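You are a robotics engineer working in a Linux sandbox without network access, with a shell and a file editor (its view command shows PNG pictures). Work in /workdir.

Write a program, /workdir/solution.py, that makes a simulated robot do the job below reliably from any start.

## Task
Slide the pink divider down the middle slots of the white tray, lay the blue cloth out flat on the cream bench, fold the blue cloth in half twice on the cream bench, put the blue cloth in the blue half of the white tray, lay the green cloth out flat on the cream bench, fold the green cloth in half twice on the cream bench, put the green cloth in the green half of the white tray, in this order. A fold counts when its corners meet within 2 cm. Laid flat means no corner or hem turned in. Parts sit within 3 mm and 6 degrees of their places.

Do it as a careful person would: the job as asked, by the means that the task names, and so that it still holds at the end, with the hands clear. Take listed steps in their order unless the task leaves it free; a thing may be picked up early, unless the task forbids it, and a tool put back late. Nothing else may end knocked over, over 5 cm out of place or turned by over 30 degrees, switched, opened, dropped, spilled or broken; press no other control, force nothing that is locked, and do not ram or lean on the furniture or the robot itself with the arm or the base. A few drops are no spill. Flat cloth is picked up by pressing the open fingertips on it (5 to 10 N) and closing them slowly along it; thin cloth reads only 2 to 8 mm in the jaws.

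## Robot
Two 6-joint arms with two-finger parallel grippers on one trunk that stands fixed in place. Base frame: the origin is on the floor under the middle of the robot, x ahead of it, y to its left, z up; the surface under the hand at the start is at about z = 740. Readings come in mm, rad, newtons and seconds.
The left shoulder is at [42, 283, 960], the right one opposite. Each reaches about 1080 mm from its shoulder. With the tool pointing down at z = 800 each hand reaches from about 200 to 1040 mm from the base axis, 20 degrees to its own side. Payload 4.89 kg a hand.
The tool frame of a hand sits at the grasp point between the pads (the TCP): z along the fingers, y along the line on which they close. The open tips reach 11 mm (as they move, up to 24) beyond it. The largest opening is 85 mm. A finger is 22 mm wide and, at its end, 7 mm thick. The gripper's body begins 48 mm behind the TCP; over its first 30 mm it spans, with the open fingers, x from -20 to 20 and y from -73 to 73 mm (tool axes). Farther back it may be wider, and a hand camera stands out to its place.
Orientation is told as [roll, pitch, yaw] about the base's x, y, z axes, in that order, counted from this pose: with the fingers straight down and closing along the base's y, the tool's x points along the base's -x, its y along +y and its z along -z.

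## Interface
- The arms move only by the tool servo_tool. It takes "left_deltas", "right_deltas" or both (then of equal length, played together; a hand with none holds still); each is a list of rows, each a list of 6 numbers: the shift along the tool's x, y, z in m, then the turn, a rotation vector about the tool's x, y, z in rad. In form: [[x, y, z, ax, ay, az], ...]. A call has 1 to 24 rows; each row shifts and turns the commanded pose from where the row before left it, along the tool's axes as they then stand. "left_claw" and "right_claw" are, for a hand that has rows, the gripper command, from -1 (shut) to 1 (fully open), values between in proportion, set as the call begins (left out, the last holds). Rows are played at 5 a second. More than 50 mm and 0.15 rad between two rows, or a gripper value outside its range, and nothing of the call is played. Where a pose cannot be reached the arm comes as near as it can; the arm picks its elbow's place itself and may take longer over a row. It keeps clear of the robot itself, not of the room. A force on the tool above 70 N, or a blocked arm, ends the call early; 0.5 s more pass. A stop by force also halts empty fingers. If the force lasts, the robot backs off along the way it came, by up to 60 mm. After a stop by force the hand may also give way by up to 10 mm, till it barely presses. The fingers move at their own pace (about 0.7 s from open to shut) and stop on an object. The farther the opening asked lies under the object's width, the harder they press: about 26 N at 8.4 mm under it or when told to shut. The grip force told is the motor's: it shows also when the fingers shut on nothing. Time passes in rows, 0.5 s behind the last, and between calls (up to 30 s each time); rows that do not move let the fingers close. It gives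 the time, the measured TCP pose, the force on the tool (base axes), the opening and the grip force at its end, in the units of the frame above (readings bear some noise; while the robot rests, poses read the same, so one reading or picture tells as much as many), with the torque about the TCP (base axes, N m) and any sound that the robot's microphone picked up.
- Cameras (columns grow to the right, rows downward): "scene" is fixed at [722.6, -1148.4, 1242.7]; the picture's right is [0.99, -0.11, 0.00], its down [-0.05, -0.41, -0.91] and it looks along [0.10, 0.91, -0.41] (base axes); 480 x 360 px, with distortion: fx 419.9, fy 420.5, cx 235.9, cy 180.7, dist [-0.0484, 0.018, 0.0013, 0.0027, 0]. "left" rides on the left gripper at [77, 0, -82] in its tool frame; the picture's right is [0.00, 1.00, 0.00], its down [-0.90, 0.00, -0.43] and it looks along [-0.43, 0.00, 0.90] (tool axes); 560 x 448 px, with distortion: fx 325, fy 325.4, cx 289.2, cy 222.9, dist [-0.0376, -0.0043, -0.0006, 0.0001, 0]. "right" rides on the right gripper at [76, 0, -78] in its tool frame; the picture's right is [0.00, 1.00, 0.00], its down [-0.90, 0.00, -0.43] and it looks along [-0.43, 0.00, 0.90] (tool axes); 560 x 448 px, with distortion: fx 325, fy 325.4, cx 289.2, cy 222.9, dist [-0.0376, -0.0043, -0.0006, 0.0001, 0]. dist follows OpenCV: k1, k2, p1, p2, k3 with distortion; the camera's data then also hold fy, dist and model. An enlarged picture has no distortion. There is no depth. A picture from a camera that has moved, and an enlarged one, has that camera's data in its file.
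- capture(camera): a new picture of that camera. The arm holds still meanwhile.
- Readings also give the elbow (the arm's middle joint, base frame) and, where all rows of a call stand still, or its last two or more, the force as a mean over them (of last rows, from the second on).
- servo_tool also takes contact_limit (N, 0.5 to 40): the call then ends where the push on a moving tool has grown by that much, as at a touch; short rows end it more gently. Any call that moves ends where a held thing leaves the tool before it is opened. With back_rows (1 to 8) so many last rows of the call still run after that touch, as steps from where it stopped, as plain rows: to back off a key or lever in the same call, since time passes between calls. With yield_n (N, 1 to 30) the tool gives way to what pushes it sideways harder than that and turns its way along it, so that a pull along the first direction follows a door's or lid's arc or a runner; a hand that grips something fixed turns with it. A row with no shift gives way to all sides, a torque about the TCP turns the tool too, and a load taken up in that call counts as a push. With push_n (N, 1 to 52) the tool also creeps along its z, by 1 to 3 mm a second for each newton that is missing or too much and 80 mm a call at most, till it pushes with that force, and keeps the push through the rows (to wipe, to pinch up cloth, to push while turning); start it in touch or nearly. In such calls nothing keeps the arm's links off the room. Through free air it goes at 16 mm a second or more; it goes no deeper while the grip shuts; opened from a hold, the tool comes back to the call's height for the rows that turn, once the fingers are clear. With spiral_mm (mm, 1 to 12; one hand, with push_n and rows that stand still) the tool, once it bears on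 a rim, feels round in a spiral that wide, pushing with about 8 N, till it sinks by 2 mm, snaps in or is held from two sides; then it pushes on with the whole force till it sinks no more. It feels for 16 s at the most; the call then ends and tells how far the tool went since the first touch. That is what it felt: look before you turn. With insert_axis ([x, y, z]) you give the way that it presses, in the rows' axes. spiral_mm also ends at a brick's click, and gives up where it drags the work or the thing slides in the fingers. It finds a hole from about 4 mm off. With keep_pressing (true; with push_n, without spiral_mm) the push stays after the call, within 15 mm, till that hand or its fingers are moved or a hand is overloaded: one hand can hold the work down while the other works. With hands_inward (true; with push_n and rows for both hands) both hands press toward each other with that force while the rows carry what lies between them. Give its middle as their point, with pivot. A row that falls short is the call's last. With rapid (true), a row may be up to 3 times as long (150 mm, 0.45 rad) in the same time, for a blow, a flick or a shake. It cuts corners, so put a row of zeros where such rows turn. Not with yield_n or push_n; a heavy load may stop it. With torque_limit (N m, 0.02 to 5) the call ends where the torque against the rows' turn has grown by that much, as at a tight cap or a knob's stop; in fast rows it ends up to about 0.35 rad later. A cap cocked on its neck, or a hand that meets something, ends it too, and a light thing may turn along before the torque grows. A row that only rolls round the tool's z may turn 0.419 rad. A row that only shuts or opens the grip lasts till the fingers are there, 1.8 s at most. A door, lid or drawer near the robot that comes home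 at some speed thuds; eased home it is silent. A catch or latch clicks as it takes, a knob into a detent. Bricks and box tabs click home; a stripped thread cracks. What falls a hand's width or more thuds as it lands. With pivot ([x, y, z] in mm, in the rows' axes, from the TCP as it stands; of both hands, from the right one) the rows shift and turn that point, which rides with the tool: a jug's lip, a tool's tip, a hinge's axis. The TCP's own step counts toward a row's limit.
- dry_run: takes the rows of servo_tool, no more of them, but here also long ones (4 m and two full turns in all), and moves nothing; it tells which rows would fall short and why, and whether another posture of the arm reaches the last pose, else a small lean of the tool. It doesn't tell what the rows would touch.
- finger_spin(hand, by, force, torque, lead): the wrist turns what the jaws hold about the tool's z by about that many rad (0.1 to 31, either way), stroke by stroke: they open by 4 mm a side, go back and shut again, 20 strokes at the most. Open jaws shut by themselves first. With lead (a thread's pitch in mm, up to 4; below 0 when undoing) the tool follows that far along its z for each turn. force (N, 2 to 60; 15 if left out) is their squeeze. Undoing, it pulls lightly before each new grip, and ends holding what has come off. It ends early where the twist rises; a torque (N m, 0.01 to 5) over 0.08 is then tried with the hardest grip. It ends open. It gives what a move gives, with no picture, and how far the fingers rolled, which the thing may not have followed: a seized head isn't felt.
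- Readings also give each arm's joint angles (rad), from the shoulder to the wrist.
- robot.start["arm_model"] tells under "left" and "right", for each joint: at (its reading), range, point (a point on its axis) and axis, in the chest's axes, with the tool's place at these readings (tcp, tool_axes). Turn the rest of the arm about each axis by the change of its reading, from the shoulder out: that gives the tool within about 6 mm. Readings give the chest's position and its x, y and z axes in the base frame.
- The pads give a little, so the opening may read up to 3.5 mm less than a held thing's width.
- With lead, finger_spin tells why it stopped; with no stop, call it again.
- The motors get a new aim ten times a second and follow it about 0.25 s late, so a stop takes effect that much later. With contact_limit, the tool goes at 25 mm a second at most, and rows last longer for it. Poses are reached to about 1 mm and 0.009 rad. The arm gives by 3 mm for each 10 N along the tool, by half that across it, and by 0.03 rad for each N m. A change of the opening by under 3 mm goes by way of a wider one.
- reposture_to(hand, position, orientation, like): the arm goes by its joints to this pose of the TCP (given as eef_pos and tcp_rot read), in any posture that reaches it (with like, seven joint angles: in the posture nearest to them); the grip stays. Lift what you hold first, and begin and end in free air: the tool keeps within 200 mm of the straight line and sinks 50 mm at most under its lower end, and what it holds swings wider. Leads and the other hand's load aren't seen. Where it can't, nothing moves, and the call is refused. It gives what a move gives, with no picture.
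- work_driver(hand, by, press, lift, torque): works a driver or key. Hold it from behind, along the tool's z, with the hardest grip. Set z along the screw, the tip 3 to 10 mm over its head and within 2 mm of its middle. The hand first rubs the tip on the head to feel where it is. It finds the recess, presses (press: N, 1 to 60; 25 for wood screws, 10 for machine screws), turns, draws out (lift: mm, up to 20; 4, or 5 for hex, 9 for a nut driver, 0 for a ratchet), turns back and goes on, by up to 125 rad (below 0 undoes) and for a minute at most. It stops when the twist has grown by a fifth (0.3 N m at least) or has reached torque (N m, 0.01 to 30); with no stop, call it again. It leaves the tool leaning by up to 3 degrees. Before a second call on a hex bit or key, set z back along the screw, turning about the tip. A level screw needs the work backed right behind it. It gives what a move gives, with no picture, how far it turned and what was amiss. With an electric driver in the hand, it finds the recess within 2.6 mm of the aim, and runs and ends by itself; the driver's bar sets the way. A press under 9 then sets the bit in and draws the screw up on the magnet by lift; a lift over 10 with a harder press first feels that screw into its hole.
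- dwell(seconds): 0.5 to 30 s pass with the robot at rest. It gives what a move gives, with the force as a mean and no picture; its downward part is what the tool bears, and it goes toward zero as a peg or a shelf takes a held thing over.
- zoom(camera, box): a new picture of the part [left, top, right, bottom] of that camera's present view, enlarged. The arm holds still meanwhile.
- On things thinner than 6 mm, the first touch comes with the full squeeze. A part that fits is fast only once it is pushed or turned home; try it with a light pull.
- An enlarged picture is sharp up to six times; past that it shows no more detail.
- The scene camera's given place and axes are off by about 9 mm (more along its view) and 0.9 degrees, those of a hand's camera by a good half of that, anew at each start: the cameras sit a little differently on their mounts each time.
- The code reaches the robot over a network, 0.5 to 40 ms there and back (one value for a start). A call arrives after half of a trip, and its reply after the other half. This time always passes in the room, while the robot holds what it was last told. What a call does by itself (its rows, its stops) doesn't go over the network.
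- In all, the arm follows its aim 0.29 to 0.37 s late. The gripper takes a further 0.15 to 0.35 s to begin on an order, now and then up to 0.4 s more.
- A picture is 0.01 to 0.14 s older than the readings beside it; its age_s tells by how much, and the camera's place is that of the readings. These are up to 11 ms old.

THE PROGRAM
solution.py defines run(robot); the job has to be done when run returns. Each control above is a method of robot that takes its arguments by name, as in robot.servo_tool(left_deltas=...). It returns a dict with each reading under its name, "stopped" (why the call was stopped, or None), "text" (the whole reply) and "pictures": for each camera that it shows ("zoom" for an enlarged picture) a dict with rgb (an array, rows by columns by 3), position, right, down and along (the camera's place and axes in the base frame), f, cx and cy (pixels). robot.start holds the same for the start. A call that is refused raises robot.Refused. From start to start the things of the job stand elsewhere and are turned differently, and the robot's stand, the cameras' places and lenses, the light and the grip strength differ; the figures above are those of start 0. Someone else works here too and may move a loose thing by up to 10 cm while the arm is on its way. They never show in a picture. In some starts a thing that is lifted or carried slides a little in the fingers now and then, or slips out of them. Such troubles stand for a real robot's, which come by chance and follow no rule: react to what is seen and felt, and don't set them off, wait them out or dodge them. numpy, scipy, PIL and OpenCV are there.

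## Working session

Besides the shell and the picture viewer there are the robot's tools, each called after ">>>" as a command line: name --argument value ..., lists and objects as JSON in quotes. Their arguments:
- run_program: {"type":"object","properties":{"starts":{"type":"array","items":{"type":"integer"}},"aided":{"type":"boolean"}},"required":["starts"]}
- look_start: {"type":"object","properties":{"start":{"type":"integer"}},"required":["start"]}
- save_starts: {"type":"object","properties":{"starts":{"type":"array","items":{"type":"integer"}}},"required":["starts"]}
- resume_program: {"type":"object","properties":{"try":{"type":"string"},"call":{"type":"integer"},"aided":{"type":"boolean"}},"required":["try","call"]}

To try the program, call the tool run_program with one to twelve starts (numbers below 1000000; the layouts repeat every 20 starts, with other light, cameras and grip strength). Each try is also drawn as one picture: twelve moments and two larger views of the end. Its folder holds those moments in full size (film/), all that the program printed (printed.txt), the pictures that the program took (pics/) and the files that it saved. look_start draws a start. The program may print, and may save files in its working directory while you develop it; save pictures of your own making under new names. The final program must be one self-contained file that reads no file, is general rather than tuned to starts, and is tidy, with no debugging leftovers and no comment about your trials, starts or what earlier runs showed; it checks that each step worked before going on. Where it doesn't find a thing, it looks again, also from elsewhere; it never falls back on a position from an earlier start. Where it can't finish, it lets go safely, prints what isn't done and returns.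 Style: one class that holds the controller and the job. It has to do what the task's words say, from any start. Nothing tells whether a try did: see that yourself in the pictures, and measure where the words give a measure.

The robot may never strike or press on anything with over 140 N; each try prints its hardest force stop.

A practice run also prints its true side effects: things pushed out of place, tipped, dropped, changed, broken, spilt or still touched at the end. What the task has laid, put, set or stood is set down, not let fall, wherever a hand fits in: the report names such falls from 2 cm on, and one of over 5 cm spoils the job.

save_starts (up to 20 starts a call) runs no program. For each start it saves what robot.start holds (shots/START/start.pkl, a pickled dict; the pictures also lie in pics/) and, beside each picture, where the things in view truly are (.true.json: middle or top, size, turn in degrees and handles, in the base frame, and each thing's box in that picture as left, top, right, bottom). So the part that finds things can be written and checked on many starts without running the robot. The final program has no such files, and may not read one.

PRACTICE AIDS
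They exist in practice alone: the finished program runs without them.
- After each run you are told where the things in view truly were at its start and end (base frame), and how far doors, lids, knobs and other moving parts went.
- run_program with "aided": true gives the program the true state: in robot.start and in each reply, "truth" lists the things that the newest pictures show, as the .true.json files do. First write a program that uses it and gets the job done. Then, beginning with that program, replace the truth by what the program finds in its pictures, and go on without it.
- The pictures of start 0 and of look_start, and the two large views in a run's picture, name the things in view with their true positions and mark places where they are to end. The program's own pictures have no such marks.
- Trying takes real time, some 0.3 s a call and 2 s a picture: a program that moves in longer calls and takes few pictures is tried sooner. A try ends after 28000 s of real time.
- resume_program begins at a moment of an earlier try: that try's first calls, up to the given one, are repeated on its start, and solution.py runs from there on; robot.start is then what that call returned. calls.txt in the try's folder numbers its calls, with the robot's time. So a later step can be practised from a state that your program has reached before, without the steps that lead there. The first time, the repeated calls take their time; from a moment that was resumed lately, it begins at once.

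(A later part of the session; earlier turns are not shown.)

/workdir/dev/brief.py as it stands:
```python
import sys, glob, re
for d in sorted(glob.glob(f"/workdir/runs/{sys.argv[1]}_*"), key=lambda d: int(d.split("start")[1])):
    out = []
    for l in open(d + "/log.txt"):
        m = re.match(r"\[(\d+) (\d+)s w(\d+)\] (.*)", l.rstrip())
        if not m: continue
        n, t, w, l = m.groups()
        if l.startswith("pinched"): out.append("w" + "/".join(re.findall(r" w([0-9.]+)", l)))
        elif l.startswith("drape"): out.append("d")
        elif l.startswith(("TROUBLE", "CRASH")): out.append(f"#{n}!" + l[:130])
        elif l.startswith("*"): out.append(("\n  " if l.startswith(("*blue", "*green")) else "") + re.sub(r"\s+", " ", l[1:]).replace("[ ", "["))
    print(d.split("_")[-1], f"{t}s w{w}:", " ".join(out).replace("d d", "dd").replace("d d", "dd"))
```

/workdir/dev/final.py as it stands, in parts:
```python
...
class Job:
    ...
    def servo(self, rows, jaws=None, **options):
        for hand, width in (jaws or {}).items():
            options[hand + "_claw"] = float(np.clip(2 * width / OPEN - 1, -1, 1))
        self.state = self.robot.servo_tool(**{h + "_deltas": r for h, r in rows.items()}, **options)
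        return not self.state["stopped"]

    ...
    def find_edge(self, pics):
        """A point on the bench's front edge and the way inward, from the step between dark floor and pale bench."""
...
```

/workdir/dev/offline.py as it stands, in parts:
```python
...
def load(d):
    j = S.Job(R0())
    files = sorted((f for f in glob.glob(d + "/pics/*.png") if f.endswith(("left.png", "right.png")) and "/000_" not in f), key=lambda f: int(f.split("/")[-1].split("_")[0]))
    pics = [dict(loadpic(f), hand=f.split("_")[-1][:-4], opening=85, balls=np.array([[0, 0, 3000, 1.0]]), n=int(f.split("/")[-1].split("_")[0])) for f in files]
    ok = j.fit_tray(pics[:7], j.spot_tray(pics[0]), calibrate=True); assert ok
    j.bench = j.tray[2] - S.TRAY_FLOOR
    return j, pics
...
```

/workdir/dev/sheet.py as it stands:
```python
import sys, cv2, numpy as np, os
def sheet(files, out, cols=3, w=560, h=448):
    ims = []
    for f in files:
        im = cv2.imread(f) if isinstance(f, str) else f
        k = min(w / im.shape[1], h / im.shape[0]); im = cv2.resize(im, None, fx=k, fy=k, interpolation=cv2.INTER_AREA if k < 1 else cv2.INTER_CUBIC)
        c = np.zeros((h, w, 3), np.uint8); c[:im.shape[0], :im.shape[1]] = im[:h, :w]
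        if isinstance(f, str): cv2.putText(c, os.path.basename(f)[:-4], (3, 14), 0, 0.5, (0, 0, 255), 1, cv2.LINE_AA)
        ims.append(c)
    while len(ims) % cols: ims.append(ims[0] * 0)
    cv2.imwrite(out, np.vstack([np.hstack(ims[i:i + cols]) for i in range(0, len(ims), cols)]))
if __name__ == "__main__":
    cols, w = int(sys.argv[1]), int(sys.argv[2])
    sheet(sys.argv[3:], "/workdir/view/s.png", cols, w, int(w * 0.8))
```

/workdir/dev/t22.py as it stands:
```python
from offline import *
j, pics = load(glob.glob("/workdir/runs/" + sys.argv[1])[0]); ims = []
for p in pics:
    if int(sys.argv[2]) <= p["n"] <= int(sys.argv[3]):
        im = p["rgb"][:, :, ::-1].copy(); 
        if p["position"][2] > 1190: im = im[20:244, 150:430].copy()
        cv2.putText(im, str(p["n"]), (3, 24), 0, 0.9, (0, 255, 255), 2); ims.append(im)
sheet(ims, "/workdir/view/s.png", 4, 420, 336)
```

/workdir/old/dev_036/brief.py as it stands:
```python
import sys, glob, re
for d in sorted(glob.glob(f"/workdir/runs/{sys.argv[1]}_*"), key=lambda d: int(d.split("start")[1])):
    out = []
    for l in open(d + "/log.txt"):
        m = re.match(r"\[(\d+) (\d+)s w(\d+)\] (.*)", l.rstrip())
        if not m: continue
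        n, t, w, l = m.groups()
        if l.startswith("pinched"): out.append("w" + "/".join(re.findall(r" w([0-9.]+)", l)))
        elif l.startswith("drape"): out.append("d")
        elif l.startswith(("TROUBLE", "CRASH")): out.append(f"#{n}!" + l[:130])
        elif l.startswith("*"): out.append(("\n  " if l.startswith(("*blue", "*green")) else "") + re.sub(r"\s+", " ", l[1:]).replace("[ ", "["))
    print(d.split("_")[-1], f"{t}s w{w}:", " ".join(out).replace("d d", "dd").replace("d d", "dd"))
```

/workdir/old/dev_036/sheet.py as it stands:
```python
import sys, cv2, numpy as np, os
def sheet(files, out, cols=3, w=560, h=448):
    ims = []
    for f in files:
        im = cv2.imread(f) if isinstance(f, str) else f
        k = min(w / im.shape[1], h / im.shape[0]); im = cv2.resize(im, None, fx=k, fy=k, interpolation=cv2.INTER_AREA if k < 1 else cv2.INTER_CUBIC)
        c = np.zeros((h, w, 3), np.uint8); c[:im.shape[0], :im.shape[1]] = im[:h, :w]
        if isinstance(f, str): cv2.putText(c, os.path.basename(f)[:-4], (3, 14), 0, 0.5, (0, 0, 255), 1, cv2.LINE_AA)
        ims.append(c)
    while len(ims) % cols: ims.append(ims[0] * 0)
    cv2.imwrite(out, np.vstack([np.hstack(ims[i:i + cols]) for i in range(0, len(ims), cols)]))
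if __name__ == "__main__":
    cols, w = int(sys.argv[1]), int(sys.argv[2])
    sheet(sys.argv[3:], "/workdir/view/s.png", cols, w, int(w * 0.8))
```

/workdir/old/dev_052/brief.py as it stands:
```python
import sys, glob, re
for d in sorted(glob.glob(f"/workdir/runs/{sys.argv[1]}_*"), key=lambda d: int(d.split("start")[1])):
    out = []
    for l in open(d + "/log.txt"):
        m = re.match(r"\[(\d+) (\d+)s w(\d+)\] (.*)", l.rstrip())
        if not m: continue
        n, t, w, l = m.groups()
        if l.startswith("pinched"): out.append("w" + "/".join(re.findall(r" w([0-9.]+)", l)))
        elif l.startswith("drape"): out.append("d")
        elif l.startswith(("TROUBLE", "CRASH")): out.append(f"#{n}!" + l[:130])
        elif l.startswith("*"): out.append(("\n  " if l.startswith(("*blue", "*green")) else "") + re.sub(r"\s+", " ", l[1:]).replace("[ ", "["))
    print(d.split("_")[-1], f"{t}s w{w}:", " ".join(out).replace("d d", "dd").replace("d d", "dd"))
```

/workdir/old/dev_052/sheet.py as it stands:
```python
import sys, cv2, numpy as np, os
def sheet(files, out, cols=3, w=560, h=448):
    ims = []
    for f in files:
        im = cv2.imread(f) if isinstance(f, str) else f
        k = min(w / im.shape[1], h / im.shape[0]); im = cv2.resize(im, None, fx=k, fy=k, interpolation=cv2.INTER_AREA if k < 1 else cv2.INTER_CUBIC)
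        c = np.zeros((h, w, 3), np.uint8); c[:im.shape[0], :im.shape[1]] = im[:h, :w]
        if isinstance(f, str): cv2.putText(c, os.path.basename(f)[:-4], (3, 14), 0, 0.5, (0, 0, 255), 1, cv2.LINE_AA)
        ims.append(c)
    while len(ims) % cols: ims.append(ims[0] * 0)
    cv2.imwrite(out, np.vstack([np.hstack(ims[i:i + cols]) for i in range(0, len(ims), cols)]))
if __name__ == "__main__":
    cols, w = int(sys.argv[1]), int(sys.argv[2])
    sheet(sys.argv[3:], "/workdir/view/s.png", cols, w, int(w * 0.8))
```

```bash
cd /workdir; python3 dev/brief.py 084; cp dev/final.py solution.py; python3 -m py_compile solution.py; awk 'length > 120 {print FILENAME": "FNR}' solution.py; diff old/final_082.py solution.py
```

```text
start600 90s w127: at [205. 288. -0.] [-1. -0.] 63 take drop 0 at [2. -0. -1.] [-1. -5.] 90 done
start601 92s w122: at [207. 210. -0.] [-0. 0.] 126 take drop 0.01 at [2. 0. -2.] [-1. -4.] 90 done
start602 171s w234: at [208. 317. -1.] [-0. -1.] 127 take drop 0.03 at [23. 34. -1.] [13. 77.] 88 at [-92. 344. -5.] [2. -0.] 180 take at [1. -1. -1.] [-0. -5.] 90 done
start603 128s w173: at [232. 299. -0.] [-0. 0.] 98 take drop 0.05 at [-2. 6. 15.] [11. -1.] 86 take at [2. -1. -1.] [-0. -5.] 90 done
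start604 218s w303: at [229. 267. -0.] [-0. -0.] 65 take drop 0.08 at [-2. 9. -3.] [12. 78.] 69 at [-88. 346. -5.] [0. -1.] 180 take at [-89. 346. -4.] [0. -1.] 179 take at [-91. 349. -4.] [-0. 0.] -1 take at [2. -1. -1.] [-0. -4.] 90 done
start605 187s w261: at [192. 236. -1.] [-0. 0.] 62 take drop 0.12 at [-8. 11. 15.] [11. 0.] 83 take at [1. -1. 15.] [-11. -1.] 91 take at [2. 1. 15.] [-11. -2.] 92 take at [2. -0. -2.] [-0. -4.] 91 done
start606 240s w320: at [156. 405. -0.] [0. -0.] 109 take drop 0.17 at [-33. 26. -3.] [12. 78.] 92 at [-88. 344. -5.] [1. -1.] -180 take at [-77. 125. 1.] [-17. 73.] 76 at [-85. 345. -5.] [1. -1.] -180 take at [1. -0. -1.] [-0. -4.] 90 done
start607 166s w225: at [224. 236. 0.] [0. 0.] 87 take drop 0.25 at [-47. 25. -2.] [11. 78.] 71 at [-88. 343. -4.] [0. 0.] -180 take at [1. -1. -0.] [-0. -4.] 91 done
start608 243s w336: at [210. 368. -1.] [-1. -1.] 110 take drop 0.33 at [-4. 30. -2.] [11. 76.] 61 at [-8. 38. -0.] [12. 76.] 64 at [-46. 60. 3.] [15. 74.] 61 at [-87. 345. -5.] [-0. 0.] 0 take at [-83. 296. -4.] [-1. -0.] 16 take at [2. -1. -0.] [-0. -3.] 90 done
start609 166s w221: at [210. 293. 0.] [-0. -0.] 127 take drop 0.42 at [-9. 62. 5.] [16. 73.] 70 at [-87. 345. -5.] [1. -0.] 180 take at [2. -1. -0.] [-0. -4.] 90 done
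start610 168s w216: at [206. 404. -1.] [-0. -1.] 103 take drop 0.55 at [-79. 163. -5.] [-13. 77.] 73 at [-85. 344. -4.] [0. -0.] 180 take at [2. 0. -0.] [-0. -4.] 90 done
start611 167s w228: at [217. 233. -1.] [-0. -0.] 73 take drop 0.7 at [-76. 182. -27.] [-1. 87.] 56 at [-87. 344. -5.] [2. -0.] -180 take at [2. -0. -2.] [-0. -4.] 90 done
881a882
>         """Whether both lower corners of the divider are in the slots and below the tray's rim."""
883a885
>         miss[2] += DIVIDER_HALF[0] * abs(axes[2, 0])
```

>>> run_program --starts '[437,438,439,440,441,442,443,444,445,446,447,448]'

```text
start 437: the program ran to its end; ended at 746 s after 489 calls; force stops 0; side effects: none; picture: runs/085_start437/film.png
truly, at the start (base frame, mm): pink divider middle [871.0, -9.0, 769.0], turned -120.0 degrees; blue cloth middle [591.0, 192.0, 758.0], its own corners [[541.0, 289.0, 742.0], [538.0, 195.0, 741.0], [585.0, 93.0, 741.0], [669.0, 233.0, 742.0]], 31% lying open; cream bench top [768.0, -76.0, 740.0], turned -90.0 degrees; blue half of the white tray top [582.0, -386.0, 743.0], turned -90.0 degrees; green cloth middle [808.0, 244.0, 755.0], its own corners [[793.0, 214.0, 745.0], [809.0, 119.0, 741.0], [855.0, 172.0, 741.0], [855.0, 356.0, 741.0]], 37% lying open; green half of the white tray top [774.0, -386.0, 743.0], turned -90.0 degrees; white cloth tray middle [678.0, -386.0, 758.0], turned -90.0 degrees
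truly, at the end (base frame, mm): pink divider middle [678.0, -385.0, 769.0], turned -90.0 degrees; blue cloth middle [580.0, -389.0, 746.0], its own corners [[518.0, -323.0, 747.0], [524.0, -318.0, 746.0], [521.0, -319.0, 746.0], [523.0, -324.0, 745.0]], 26% lying open; cream bench top [768.0, -76.0, 740.0], turned -90.0 degrees; blue half of the white tray top [582.0, -385.0, 743.0], turned -90.0 degrees; green cloth middle [776.0, -392.0, 747.0], its own corners [[713.0, -327.0, 746.0], [716.0, -328.0, 745.0], [711.0, -330.0, 750.0], [714.0, -326.0, 747.0]], 26% lying open; green half of the white tray top [774.0, -385.0, 743.0], turned -90.0 degrees; white cloth tray middle [678.0, -385.0, 758.0], turned -90.0 degrees; orange club t-shirt middle [671.0, 648.0, 785.0], its own corners (two of the hem, then the upper outer ends) [[630.0, 577.0, 742.0], [657.0, 615.0, 741.0], [790.0, 589.0, 745.0], [702.0, 582.0, 744.0]], the middle of its top edge [697.0, 645.0, 841.0], 14% lying open

start 438: the program ran to its end; ended at 1148 s after 719 calls; force stops 0; side effects: none; picture: runs/085_start438/film.png
truly, at the start (base frame, mm): pink divider middle [857.0, 8.0, 769.0], turned -75.0 degrees; blue cloth middle [591.0, 192.0, 758.0], its own corners [[541.0, 289.0, 742.0], [538.0, 195.0, 741.0], [585.0, 93.0, 741.0], [669.0, 233.0, 742.0]], 31% lying open; cream bench top [768.0, -76.0, 740.0], turned -90.0 degrees; blue half of the white tray top [582.0, -386.0, 743.0], turned -90.0 degrees; green cloth middle [808.0, 244.0, 755.0], its own corners [[793.0, 214.0, 745.0], [809.0, 119.0, 741.0], [855.0, 172.0, 741.0], [855.0, 356.0, 741.0]], 37% lying open; green half of the white tray top [774.0, -386.0, 743.0], turned -90.0 degrees;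 white cloth tray middle [678.0, -386.0, 758.0], turned -90.0 degrees; wooden stand middle [857.0, 8.0, 749.0], turned -75.0 degrees
truly, at the end (base frame, mm): pink divider middle [678.0, -385.0, 769.0], turned -90.0 degrees; blue cloth middle [582.0, -386.0, 747.0], its own corners [[516.0, -322.0, 747.0], [520.0, -316.0, 746.0], [520.0, -317.0, 745.0], [522.0, -325.0, 745.0]], 27% lying open; cream bench top [768.0, -76.0, 740.0], turned -90.0 degrees; blue half of the white tray top [582.0, -385.0, 743.0], turned -90.0 degrees; green cloth middle [776.0, -385.0, 747.0], its own corners [[710.0, -322.0, 747.0], [716.0, -318.0, 746.0], [716.0, -321.0, 745.0], [707.0, -324.0, 748.0]], 26% lying open; green half of the white tray top [774.0, -385.0, 743.0], turned -90.0 degrees; white cloth tray middle [678.0, -385.0, 758.0], turned -90.0 degrees; orange club t-shirt middle [671.0, 648.0, 785.0], its own corners (two of the hem, then the upper outer ends) [[630.0, 577.0, 742.0], [657.0, 615.0, 741.0], [790.0, 589.0, 745.0], [702.0, 582.0, 744.0]], the middle of its top edge [697.0, 645.0, 841.0], 14% lying open
Starting over: the green cloth is bunched in the fingers.
Starting over: the green cloth is bunched in the fingers.

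start 439: the program ran to its end; ended at 804 s after 493 calls; force stops 0; side effects: none; picture: runs/085_start439/film.png
truly, at the start (base frame, mm): pink divider middle [870.0, -97.0, 769.0], turned -83.0 degrees; blue cloth middle [591.0, 192.0, 758.0], its own corners [[541.0, 289.0, 742.0], [538.0, 195.0, 741.0], [585.0, 93.0, 741.0], [669.0, 233.0, 742.0]], 31% lying open; cream bench top [768.0, -76.0, 740.0], turned -90.0 degrees; blue half of the white tray top [582.0, -386.0, 743.0], turned -90.0 degrees; green cloth middle [808.0, 244.0, 755.0], its own corners [[793.0, 214.0, 745.0], [809.0, 119.0, 741.0], [855.0, 172.0, 741.0], [855.0, 356.0, 741.0]], 37% lying open; green half of the white tray top [774.0, -386.0, 743.0], turned -90.0 degrees; white cloth tray middle [678.0, -386.0, 758.0], turned -90.0 degrees; wooden stand middle [870.0, -97.0, 749.0], turned -83.0 degrees
truly, at the end (base frame, mm): pink divider middle [678.0, -385.0, 769.0], turned -90.0 degrees; blue cloth middle [582.0, -389.0, 747.0], its own corners [[518.0, -322.0, 747.0], [519.0, -319.0, 746.0], [519.0, -325.0, 745.0], [524.0, -329.0, 745.0]], 27% lying open; cream bench top [768.0, -76.0, 740.0], turned -90.0 degrees; blue half of the white tray top [582.0, -386.0, 743.0], turned -90.0 degrees; green cloth middle [778.0, -385.0, 747.0], its own corners [[717.0, -320.0, 745.0], [717.0, -322.0, 747.0], [714.0, -316.0, 746.0], [716.0, -321.0, 745.0]], 26% lying open; green half of the white tray top [774.0, -386.0, 743.0], turned -90.0 degrees; white cloth tray middle [678.0, -386.0, 758.0], turned -90.0 degrees; orange club t-shirt middle [671.0, 648.0, 785.0], its own corners (two of the hem, then the upper outer ends) [[630.0, 577.0, 742.0], [657.0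, 615.0, 741.0], [790.0, 589.0, 745.0], [702.0, 582.0, 744.0]], the middle of its top edge [697.0, 645.0, 841.0], 14% lying open

start 440: the program ran to its end; ended at 345 s after 243 calls; force stops 4, the hardest at 75 N; side effects: blue wiper on the floor; picture: runs/085_start440/film.png
truly, at the start (base frame, mm): pink divider middle [882.0, -98.0, 769.0], turned -117.0 degrees; blue cloth middle [591.0, 192.0, 758.0], its own corners [[541.0, 289.0, 742.0], [538.0, 195.0, 741.0], [585.0, 93.0, 741.0], [669.0, 233.0, 742.0]], 31% lying open; cream bench top [768.0, -76.0, 740.0], turned -90.0 degrees; blue half of the white tray top [582.0, -386.0, 743.0], turned -90.0 degrees; green cloth middle [808.0, 244.0, 755.0], its own corners [[793.0, 214.0, 745.0], [809.0, 119.0, 741.0], [855.0, 172.0, 741.0], [855.0, 356.0, 741.0]], 37% lying open; green half of the white tray top [774.0, -386.0, 743.0], turned -90.0 degrees; white cloth tray middle [678.0, -386.0, 758.0], turned -90.0 degrees
truly, at the end (base frame, mm): pink divider middle [678.0, -385.0, 769.0], turned -90.0 degrees; blue cloth middle [504.0, -54.0, 9.0], its own corners [[352.0, -75.0, 1.0], [511.0, 117.0, 1.0], [516.0, -84.0, 21.0], [482.0, -200.0, 1.0]], 54% lying open; cream bench top [768.0, -76.0, 740.0], turned -90.0 degrees; blue half of the white tray top [582.0, -384.0, 743.0], turned -90.0 degrees; green cloth middle [808.0, 244.0, 755.0], its own corners [[793.0, 214.0, 745.0], [809.0, 119.0, 741.0], [855.0, 172.0, 741.0], [855.0, 356.0, 741.0]], 37% lying open; green half of the white tray top [774.0, -384.0, 743.0], turned -90.0 degrees; white cloth tray middle [678.0, -384.0, 758.0], turned -90.0 degrees; orange club t-shirt middle [671.0, 648.0, 785.0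], its own corners (two of the hem, then the upper outer ends) [[630.0, 577.0, 742.0], [657.0, 615.0, 741.0], [790.0, 589.0, 745.0], [702.0, 582.0, 744.0]], the middle of its top edge [697.0, 645.0, 841.0], 14% lying open
Starting over: the blue cloth was not found.
Starting over: the blue cloth was not found.
Starting over: the blue cloth was not found.
Starting over: the blue cloth was not found.
Starting over: the blue cloth was not found.
Stopped: the blue cloth could not be put away. Not done: lay the blue cloth out flat; fold the blue cloth twice; put the blue cloth in the tray; lay the green cloth out flat; fold the green cloth twice; put the green cloth in the tray.

start 441: the program ran to its end; ended at 654 s after 421 calls; force stops 0; side effects: none; picture: runs/085_start441/film.png
truly, at the start (base frame, mm): pink divider middle [885.0, -176.0, 769.0], turned -54.0 degrees; blue cloth middle [591.0, 192.0, 758.0], its own corners [[541.0, 289.0, 742.0], [538.0, 195.0, 741.0], [585.0, 93.0, 741.0], [669.0, 233.0, 742.0]], 31% lying open; cream bench top [768.0, -76.0, 740.0], turned -90.0 degrees; blue half of the white tray top [582.0, -386.0, 743.0], turned -90.0 degrees; green cloth middle [808.0, 244.0, 755.0], its own corners [[793.0, 214.0, 745.0], [809.0, 119.0, 741.0], [855.0, 172.0, 741.0], [855.0, 356.0, 741.0]], 37% lying open; green half of the white tray top [774.0, -386.0, 743.0], turned -90.0 degrees; white cloth tray middle [678.0, -386.0, 758.0], turned -90.0 degrees; wooden stand middle [885.0, -176.0, 749.0], turned -54.0 degrees
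truly, at the end (base frame, mm): pink divider middle [678.0, -385.0, 769.0], turned -90.0 degrees; blue cloth middle [582.0, -389.0, 747.0], its own corners [[518.0, -326.0, 747.0], [523.0, -317.0, 746.0], [520.0, -320.0, 746.0], [523.0, -323.0, 745.0]], 27% lying open; cream bench top [768.0, -76.0, 740.0], turned -90.0 degrees; blue half of the white tray top [582.0, -385.0, 743.0], turned -90.0 degrees; green cloth middle [775.0, -385.0, 747.0], its own corners [[712.0, -317.0, 745.0], [713.0, -320.0, 745.0], [712.0, -321.0, 750.0], [716.0, -317.0, 746.0]], 27% lying open; green half of the white tray top [774.0, -385.0, 743.0], turned -90.0 degrees; white cloth tray middle [678.0, -385.0, 758.0], turned -90.0 degrees; orange club t-shirt middle [671.0, 648.0, 785.0], its own corners (two of the hem, then the upper outer ends) [[630.0, 577.0, 742.0], [657.0, 615.0, 741.0], [790.0, 589.0, 745.0], [702.0, 582.0, 744.0]], the middle of its top edge [697.0, 645.0, 841.0], 14% lying open

start 442: the program ran to its end; ended at 725 s after 446 calls; force stops 0; side effects: none; picture: runs/085_start442/film.png
truly, at the start (base frame, mm): pink divider middle [886.0, -69.0, 769.0], turned -53.0 degrees; blue cloth middle [591.0, 192.0, 758.0], its own corners [[541.0, 289.0, 742.0], [538.0, 195.0, 741.0], [585.0, 93.0, 741.0], [669.0, 233.0, 742.0]], 31% lying open; cream bench top [768.0, -76.0, 740.0], turned -90.0 degrees; blue half of the white tray top [582.0, -386.0, 743.0], turned -90.0 degrees; green cloth middle [808.0, 244.0, 755.0], its own corners [[793.0, 214.0, 745.0], [809.0, 119.0, 741.0], [855.0, 172.0, 741.0], [855.0, 356.0, 741.0]], 37% lying open; green half of the white tray top [774.0, -386.0, 743.0], turned -90.0 degrees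; white cloth tray middle [678.0, -386.0, 758.0], turned -90.0 degrees
truly, at the end (base frame, mm): pink divider middle [677.0, -384.0, 769.0], turned -90.0 degrees; blue cloth middle [583.0, -387.0, 746.0], its own corners [[517.0, -326.0, 747.0], [523.0, -316.0, 747.0], [521.0, -316.0, 746.0], [524.0, -321.0, 745.0]], 27% lying open; cream bench top [768.0, -76.0, 740.0], turned -90.0 degrees; blue half of the white tray top [582.0, -385.0, 743.0], turned -90.0 degrees; green cloth middle [775.0, -385.0, 747.0], its own corners [[712.0, -321.0, 745.0], [714.0, -324.0, 748.0], [711.0, -316.0, 746.0], [712.0, -322.0, 745.0]], 26% lying open; green half of the white tray top [774.0, -385.0, 743.0], turned -90.0 degrees; white cloth tray middle [678.0, -385.0, 758.0], turned -90.0 degrees; orange club t-shirt middle [671.0, 648.0, 785.0], its own corners (two of the hem, then the upper outer ends) [[630.0, 577.0, 742.0], [657.0, 615.0, 741.0], [790.0, 589.0, 745.0], [702.0, 582.0, 744.0]], the middle of its top edge [697.0, 645.0, 841.0], 14% lying open

start 443: the program ran to its end; ended at 707 s after 447 calls; force stops 0; side effects: none; picture: runs/085_start443/film.png
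truly, at the start (base frame, mm): pink divider middle [910.0, -87.0, 769.0], turned -82.0 degrees; blue cloth middle [591.0, 192.0, 758.0], its own corners [[541.0, 289.0, 742.0], [538.0, 195.0, 741.0], [585.0, 93.0, 741.0], [669.0, 233.0, 742.0]], 31% lying open; cream bench top [768.0, -76.0, 740.0], turned -90.0 degrees; blue half of the white tray top [582.0, -386.0, 743.0], turned -90.0 degrees; green cloth middle [808.0, 244.0, 755.0], its own corners [[793.0, 214.0, 745.0], [809.0, 119.0, 741.0], [855.0, 172.0, 741.0], [855.0, 356.0, 741.0]], 37% lying open; green half of the white tray top [774.0, -386.0, 743.0], turned -90.0 degrees; white cloth tray middle [678.0, -386.0, 758.0], turned -90.0 degrees
truly, at the end (base frame, mm): pink divider middle [678.0, -385.0, 769.0], turned -90.0 degrees; blue cloth middle [581.0, -391.0, 746.0], its own corners [[517.0, -326.0, 747.0], [523.0, -322.0, 747.0], [521.0, -321.0, 746.0], [522.0, -324.0, 745.0]], 26% lying open; cream bench top [768.0, -76.0, 740.0], turned -90.0 degrees; blue half of the white tray top [582.0, -386.0, 743.0], turned -90.0 degrees; green cloth middle [776.0, -386.0, 747.0], its own corners [[714.0, -317.0, 750.0], [715.0, -320.0, 746.0], [715.0, -321.0, 745.0], [715.0, -323.0, 750.0]], 27% lying open; green half of the white tray top [774.0, -386.0, 743.0], turned -90.0 degrees; white cloth tray middle [678.0, -386.0, 758.0], turned -90.0 degrees; orange club t-shirt middle [671.0, 648.0, 785.0], its own corners (two of the hem, then the upper outer ends) [[630.0, 577.0, 742.0], [657.0, 615.0, 741.0], [790.0, 589.0, 745.0], [702.0, 582.0, 744.0]], the middle of its top edge [697.0, 645.0, 841.0], 14% lying open

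start 444: the program ran to its end; ended at 712 s after 448 calls; force stops 0; side effects: none; picture: runs/085_start444/film.png
truly, at the start (base frame, mm): pink divider middle [907.0, -119.0, 769.0], turned -115.0 degrees; blue cloth middle [591.0, 192.0, 758.0], its own corners [[541.0, 289.0, 742.0], [538.0, 195.0, 741.0], [585.0, 93.0, 741.0], [669.0, 233.0, 742.0]], 31% lying open; cream bench top [768.0, -76.0, 740.0], turned -90.0 degrees; blue half of the white tray top [582.0, -386.0, 743.0], turned -90.0 degrees; green cloth middle [808.0, 244.0, 755.0], its own corners [[793.0, 214.0, 745.0], [809.0, 119.0, 741.0], [855.0, 172.0, 741.0], [855.0, 356.0, 741.0]], 37% lying open; green half of the white tray top [774.0, -386.0, 743.0], turned -90.0 degrees; white cloth tray middle [678.0, -386.0, 758.0], turned -90.0 degrees
truly, at the end (base frame, mm): pink divider middle [678.0, -384.0, 769.0], turned -90.0 degrees; blue cloth middle [582.0, -387.0, 747.0], its own corners [[519.0, -320.0, 747.0], [523.0, -316.0, 746.0], [521.0, -319.0, 745.0], [526.0, -322.0, 745.0]], 27% lying open; cream bench top [768.0, -76.0, 740.0], turned -90.0 degrees; blue half of the white tray top [582.0, -385.0, 743.0], turned -90.0 degrees; green cloth middle [775.0, -381.0, 746.0], its own corners [[714.0, -311.0, 749.0], [716.0, -316.0, 746.0], [714.0, -314.0, 745.0], [713.0, -320.0, 749.0]], 26% lying open; green half of the white tray top [774.0, -385.0, 743.0], turned -90.0 degrees; white cloth tray middle [678.0, -385.0, 758.0], turned -90.0 degrees; orange club t-shirt middle [671.0, 648.0, 785.0], its own corners (two of the hem, then the upper outer ends) [[630.0, 577.0, 742.0], [657.0, 615.0, 741.0], [790.0, 589.0, 745.0], [702.0, 582.0, 744.0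]], the middle of its top edge [697.0, 645.0, 841.0], 14% lying open

start 445: the program ran to its end; ended at 811 s after 508 calls; force stops 0; side effects: none; picture: runs/085_start445/film.png
truly, at the start (base frame, mm): pink divider middle [869.0, -150.0, 769.0], turned -118.0 degrees; blue cloth middle [591.0, 192.0, 758.0], its own corners [[541.0, 289.0, 742.0], [538.0, 195.0, 741.0], [585.0, 93.0, 741.0], [669.0, 233.0, 742.0]], 31% lying open; cream bench top [768.0, -76.0, 740.0], turned -90.0 degrees; blue half of the white tray top [582.0, -386.0, 743.0], turned -90.0 degrees; green cloth middle [808.0, 244.0, 755.0], its own corners [[793.0, 214.0, 745.0], [809.0, 119.0, 741.0], [855.0, 172.0, 741.0], [855.0, 356.0, 741.0]], 37% lying open; green half of the white tray top [774.0, -386.0, 743.0], turned -90.0 degrees; white cloth tray middle [678.0, -386.0, 758.0], turned -90.0 degrees; wooden stand middle [869.0, -150.0, 749.0], turned -118.0 degrees
truly, at the end (base frame, mm): pink divider middle [678.0, -387.0, 769.0], turned 90.0 degrees; blue cloth middle [583.0, -389.0, 746.0], its own corners [[521.0, -323.0, 746.0], [524.0, -326.0, 745.0], [517.0, -325.0, 747.0], [518.0, -324.0, 746.0]], 27% lying open; cream bench top [768.0, -76.0, 740.0], turned -90.0 degrees; blue half of the white tray top [583.0, -387.0, 743.0], turned -90.0 degrees; green cloth middle [778.0, -387.0, 747.0], its own corners [[712.0, -323.0, 747.0], [715.0, -319.0, 747.0], [715.0, -320.0, 746.0], [722.0, -323.0, 745.0]], 27% lying open; green half of the white tray top [775.0, -387.0, 743.0], turned -90.0 degrees; white cloth tray middle [679.0, -387.0, 758.0], turned -90.0 degrees; orange club t-shirt middle [671.0, 648.0, 785.0], its own corners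 (two of the hem, then the upper outer ends) [[630.0, 577.0, 742.0], [657.0, 615.0, 741.0], [790.0, 589.0, 745.0], [702.0, 582.0, 744.0]], the middle of its top edge [697.0, 645.0, 841.0], 14% lying open

start 446: the program ran to its end; ended at 692 s after 443 calls; force stops 0; side effects: none; picture: runs/085_start446/film.png
truly, at the start (base frame, mm): pink divider middle [834.0, 20.0, 769.0], turned -71.0 degrees; blue cloth middle [591.0, 192.0, 758.0], its own corners [[541.0, 289.0, 742.0], [538.0, 195.0, 741.0], [585.0, 93.0, 741.0], [669.0, 233.0, 742.0]], 31% lying open; cream bench top [768.0, -76.0, 740.0], turned -90.0 degrees; blue half of the white tray top [582.0, -386.0, 743.0], turned -90.0 degrees; green cloth middle [808.0, 244.0, 755.0], its own corners [[793.0, 214.0, 745.0], [809.0, 119.0, 741.0], [855.0, 172.0, 741.0], [855.0, 356.0, 741.0]], 37% lying open; green half of the white tray top [774.0, -386.0, 743.0], turned -90.0 degrees; orange club t-shirt middle [671.0, 648.0, 785.0], its own corners (two of the hem, then the upper outer ends) [[630.0, 577.0, 742.0], [657.0, 615.0, 741.0], [790.0, 589.0, 745.0], [702.0, 582.0, 744.0]], the middle of its top edge [697.0, 645.0, 841.0], 14% lying open; white cloth tray middle [678.0, -386.0, 758.0], turned -90.0 degrees
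truly, at the end (base frame, mm): pink divider middle [678.0, -386.0, 769.0], turned -90.0 degrees; blue cloth middle [580.0, -388.0, 747.0], its own corners [[517.0, -325.0, 747.0], [522.0, -318.0, 746.0], [519.0, -318.0, 745.0], [518.0, -323.0, 745.0]], 27% lying open; cream bench top [768.0, -76.0, 740.0], turned -90.0 degrees; blue half of the white tray top [582.0, -385.0, 743.0], turned -90.0 degrees; green cloth middle [776.0, -385.0, 747.0], its own corners [[711.0, -318.0, 748.0], [719.0, -320.0, 746.0], [713.0, -319.0, 745.0], [714.0, -327.0, 749.0]], 27% lying open; green half of the white tray top [774.0, -385.0, 743.0], turned -90.0 degrees; white cloth tray middle [678.0, -385.0, 758.0], turned -90.0 degrees; orange club t-shirt middle [671.0, 648.0, 785.0], its own corners (two of the hem, then the upper outer ends) [[630.0, 577.0, 742.0], [657.0, 615.0, 741.0], [790.0, 589.0, 745.0], [702.0, 582.0, 744.0]], the middle of its top edge [697.0, 645.0, 841.0], 14% lying open

start 447: the program ran to its end; ended at 974 s after 619 calls; force stops 0; side effects: none; picture: runs/085_start447/film.png
truly, at the start (base frame, mm): pink divider middle [902.0, -150.0, 769.0], turned -94.0 degrees; blue cloth middle [591.0, 192.0, 758.0], its own corners [[541.0, 289.0, 742.0], [538.0, 195.0, 741.0], [585.0, 93.0, 741.0], [669.0, 233.0, 742.0]], 31% lying open; cream bench top [768.0, -76.0, 740.0], turned -90.0 degrees; blue half of the white tray top [582.0, -386.0, 743.0], turned -90.0 degrees; green cloth middle [808.0, 244.0, 755.0], its own corners [[793.0, 214.0, 745.0], [809.0, 119.0, 741.0], [855.0, 172.0, 741.0], [855.0, 356.0, 741.0]], 37% lying open; green half of the white tray top [774.0, -386.0, 743.0], turned -90.0 degrees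; white cloth tray middle [678.0, -386.0, 758.0], turned -90.0 degrees; wooden stand middle [902.0, -150.0, 749.0], turned -94.0 degrees; orange club t-shirt middle [671.0, 648.0, 785.0], its own corners (two of the hem, then the upper outer ends) [[630.0, 577.0, 742.0], [657.0, 615.0, 741.0], [790.0, 589.0, 745.0], [702.0, 582.0, 744.0]], the middle of its top edge [697.0, 645.0, 841.0], 14% lying open
truly, at the end (base frame, mm): pink divider middle [679.0, -385.0, 769.0], turned -90.0 degrees; blue cloth middle [582.0, -384.0, 747.0], its own corners [[518.0, -318.0, 745.0], [517.0, -323.0, 757.0], [516.0, -320.0, 749.0], [518.0, -317.0, 746.0]], 26% lying open; cream bench top [768.0, -76.0, 740.0], turned -90.0 degrees; blue half of the white tray top [582.0, -385.0, 743.0], turned -90.0 degrees; green cloth middle [776.0, -384.0, 747.0], its own corners [[716.0, -318.0, 746.0], [716.0, -317.0, 745.0], [711.0, -321.0, 748.0], [714.0, -316.0, 746.0]], 27% lying open; green half of the white tray top [774.0, -385.0, 743.0], turned -90.0 degrees; white cloth tray middle [678.0, -385.0, 758.0], turned -90.0 degrees; orange club t-shirt middle [671.0, 648.0, 785.0], its own corners (two of the hem, then the upper outer ends) [[630.0, 577.0, 742.0], [657.0, 615.0, 741.0], [790.0, 589.0, 745.0], [702.0, 582.0, 744.0]], the middle of its top edge [697.0, 645.0, 841.0], 14% lying open

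start 448: the program ran to its end; ended at 710 s after 449 calls; force stops 0; side effects: none; picture: runs/085_start448/film.png
truly, at the start (base frame, mm): pink divider middle [887.0, -18.0, 769.0], turned -70.0 degrees; blue cloth middle [591.0, 192.0, 758.0], its own corners [[541.0, 290.0, 742.0], [538.0, 196.0, 741.0], [584.0, 94.0, 741.0], [669.0, 233.0, 742.0]], 31% lying open; cream bench top [768.0, -76.0, 740.0], turned -90.0 degrees; blue half of the white tray top [582.0, -386.0, 743.0], turned -90.0 degrees; green cloth middle [808.0, 245.0, 755.0], its own corners [[793.0, 214.0, 745.0], [809.0, 119.0, 741.0], [855.0, 172.0, 741.0], [855.0, 357.0, 741.0]], 37% lying open; green half of the white tray top [774.0, -386.0, 743.0], turned -90.0 degrees; white cloth tray middle [678.0, -386.0, 758.0], turned -90.0 degrees
truly, at the end (base frame, mm): pink divider middle [678.0, -384.0, 769.0], turned -90.0 degrees; blue cloth middle [579.0, -390.0, 747.0], its own corners [[516.0, -324.0, 747.0], [522.0, -320.0, 746.0], [518.0, -321.0, 746.0], [519.0, -326.0, 745.0]], 27% lying open; cream bench top [768.0, -76.0, 740.0], turned -90.0 degrees; blue half of the white tray top [581.0, -384.0, 743.0], turned -90.0 degrees; green cloth middle [775.0, -386.0, 747.0], its own corners [[713.0, -318.0, 750.0], [715.0, -321.0, 746.0], [712.0, -320.0, 745.0], [715.0, -323.0, 750.0]], 27% lying open; green half of the white tray top [773.0, -385.0, 743.0], turned -90.0 degrees; white cloth tray middle [677.0, -385.0, 758.0], turned -90.0 degrees; orange club t-shirt middle [671.0, 648.0, 785.0], its own corners (two of the hem, then the upper outer ends) [[630.0, 577.0, 742.0], [656.0, 616.0, 741.0], [789.0, 590.0, 745.0], [702.0, 583.0, 744.0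]], the middle of its top edge [697.0, 646.0, 841.0], 14% lying open
```

```bash
cd /workdir/dev; cp final.py ../old/final_085.py; python3 t22.py 085_start440 66 160; sed -n 50,140p ../runs/085_start440/calls.txt | sed 's/servo_tool//' | tr '\n' ';'; python3 - <<'E'
from offline import *
j, pics = load("/workdir/runs/085_start440"); print(j.tray, j.bench, j.mount); print(j.find_edge(pics[7:11]))
E
```

```text
50 84.8 s ;51 84.8 s capture;52 87.0 s ;53 87.0 s capture;54 88.9 s ;55 92.5 s ;56 93.4 s ;57 96.3 s ;58 96.3 s capture;59 99.0 s ;60 99.0 s capture;61 100.5 s ;62 101.8 s ;63 102.9 s ;64 108.5 s ;65 110.8 s ;66 111.9 s ;67 112.8 s ;68 113.7 s ;69 114.6 s ;70 115.7 s ;71 116.8 s ;72 117.7 s ;73 118.7 s ;74 119.8 s ;75 121.5 s ;76 122.4 s ;77 123.5 s ;78 124.5 s ;79 125.4 s ;80 126.3 s ;81 127.2 s ;82 128.2 s ;83 129.3 s ;84 130.3 s ;85 131.2 s ;86 132.1 s ;87 133.0 s ;88 134.4 s ;89 136.0 s ;90 136.9 s ;91 138.0 s ;92 138.9 s ;93 139.8 s ;94 140.7 s ;95 141.7 s ;96 142.6 s ;97 143.5 s ;98 144.6 s ;99 145.5 s ;100 146.4 s ;101 147.3 s ;102 148.2 s ;103 149.2 s ;104 150.1 s ;105 151.0 s ;106 152.8 s ;107 153.7 s ;108 154.8 s ;109 155.7 s ;110 156.6 s ;111 157.6 s ;112 158.5 s ;113 159.4 s ;114 160.3 s ;115 161.9 s ;116 162.8 s ;117 163.9 s ;118 164.8 s ;119 165.7 s ;120 166.6 s ;121 167.6 s ;122 168.5 s ;123 169.4 s ;124 170.3 s ;125 171.2 s ;126 172.1 s ;127 173.0 s ;128 173.9 s ;129 174.8 s ;130 175.8 s ;131 176.7 s ;132 177.6 s ;133 178.5 s ;134 179.4 s ;135 180.3 s ;136 181.2 s ;137 182.2 s ;138 183.1 s ;139 184.0 s ;140 184.9 s ;[ 678.  -385.5  742.8    0.1   96.7   80.7   79.7] 739.304292622589 {'left': array([ 2.2, -2.5, -3.1,  0. , -0. ,  0. ]), 'right': array([-0.2, -1.3,  0.7,  0. ,  0. ,  0. ])}
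(array([420. ,   3.7, 739.3]), array([1., 0., 0.]))
```

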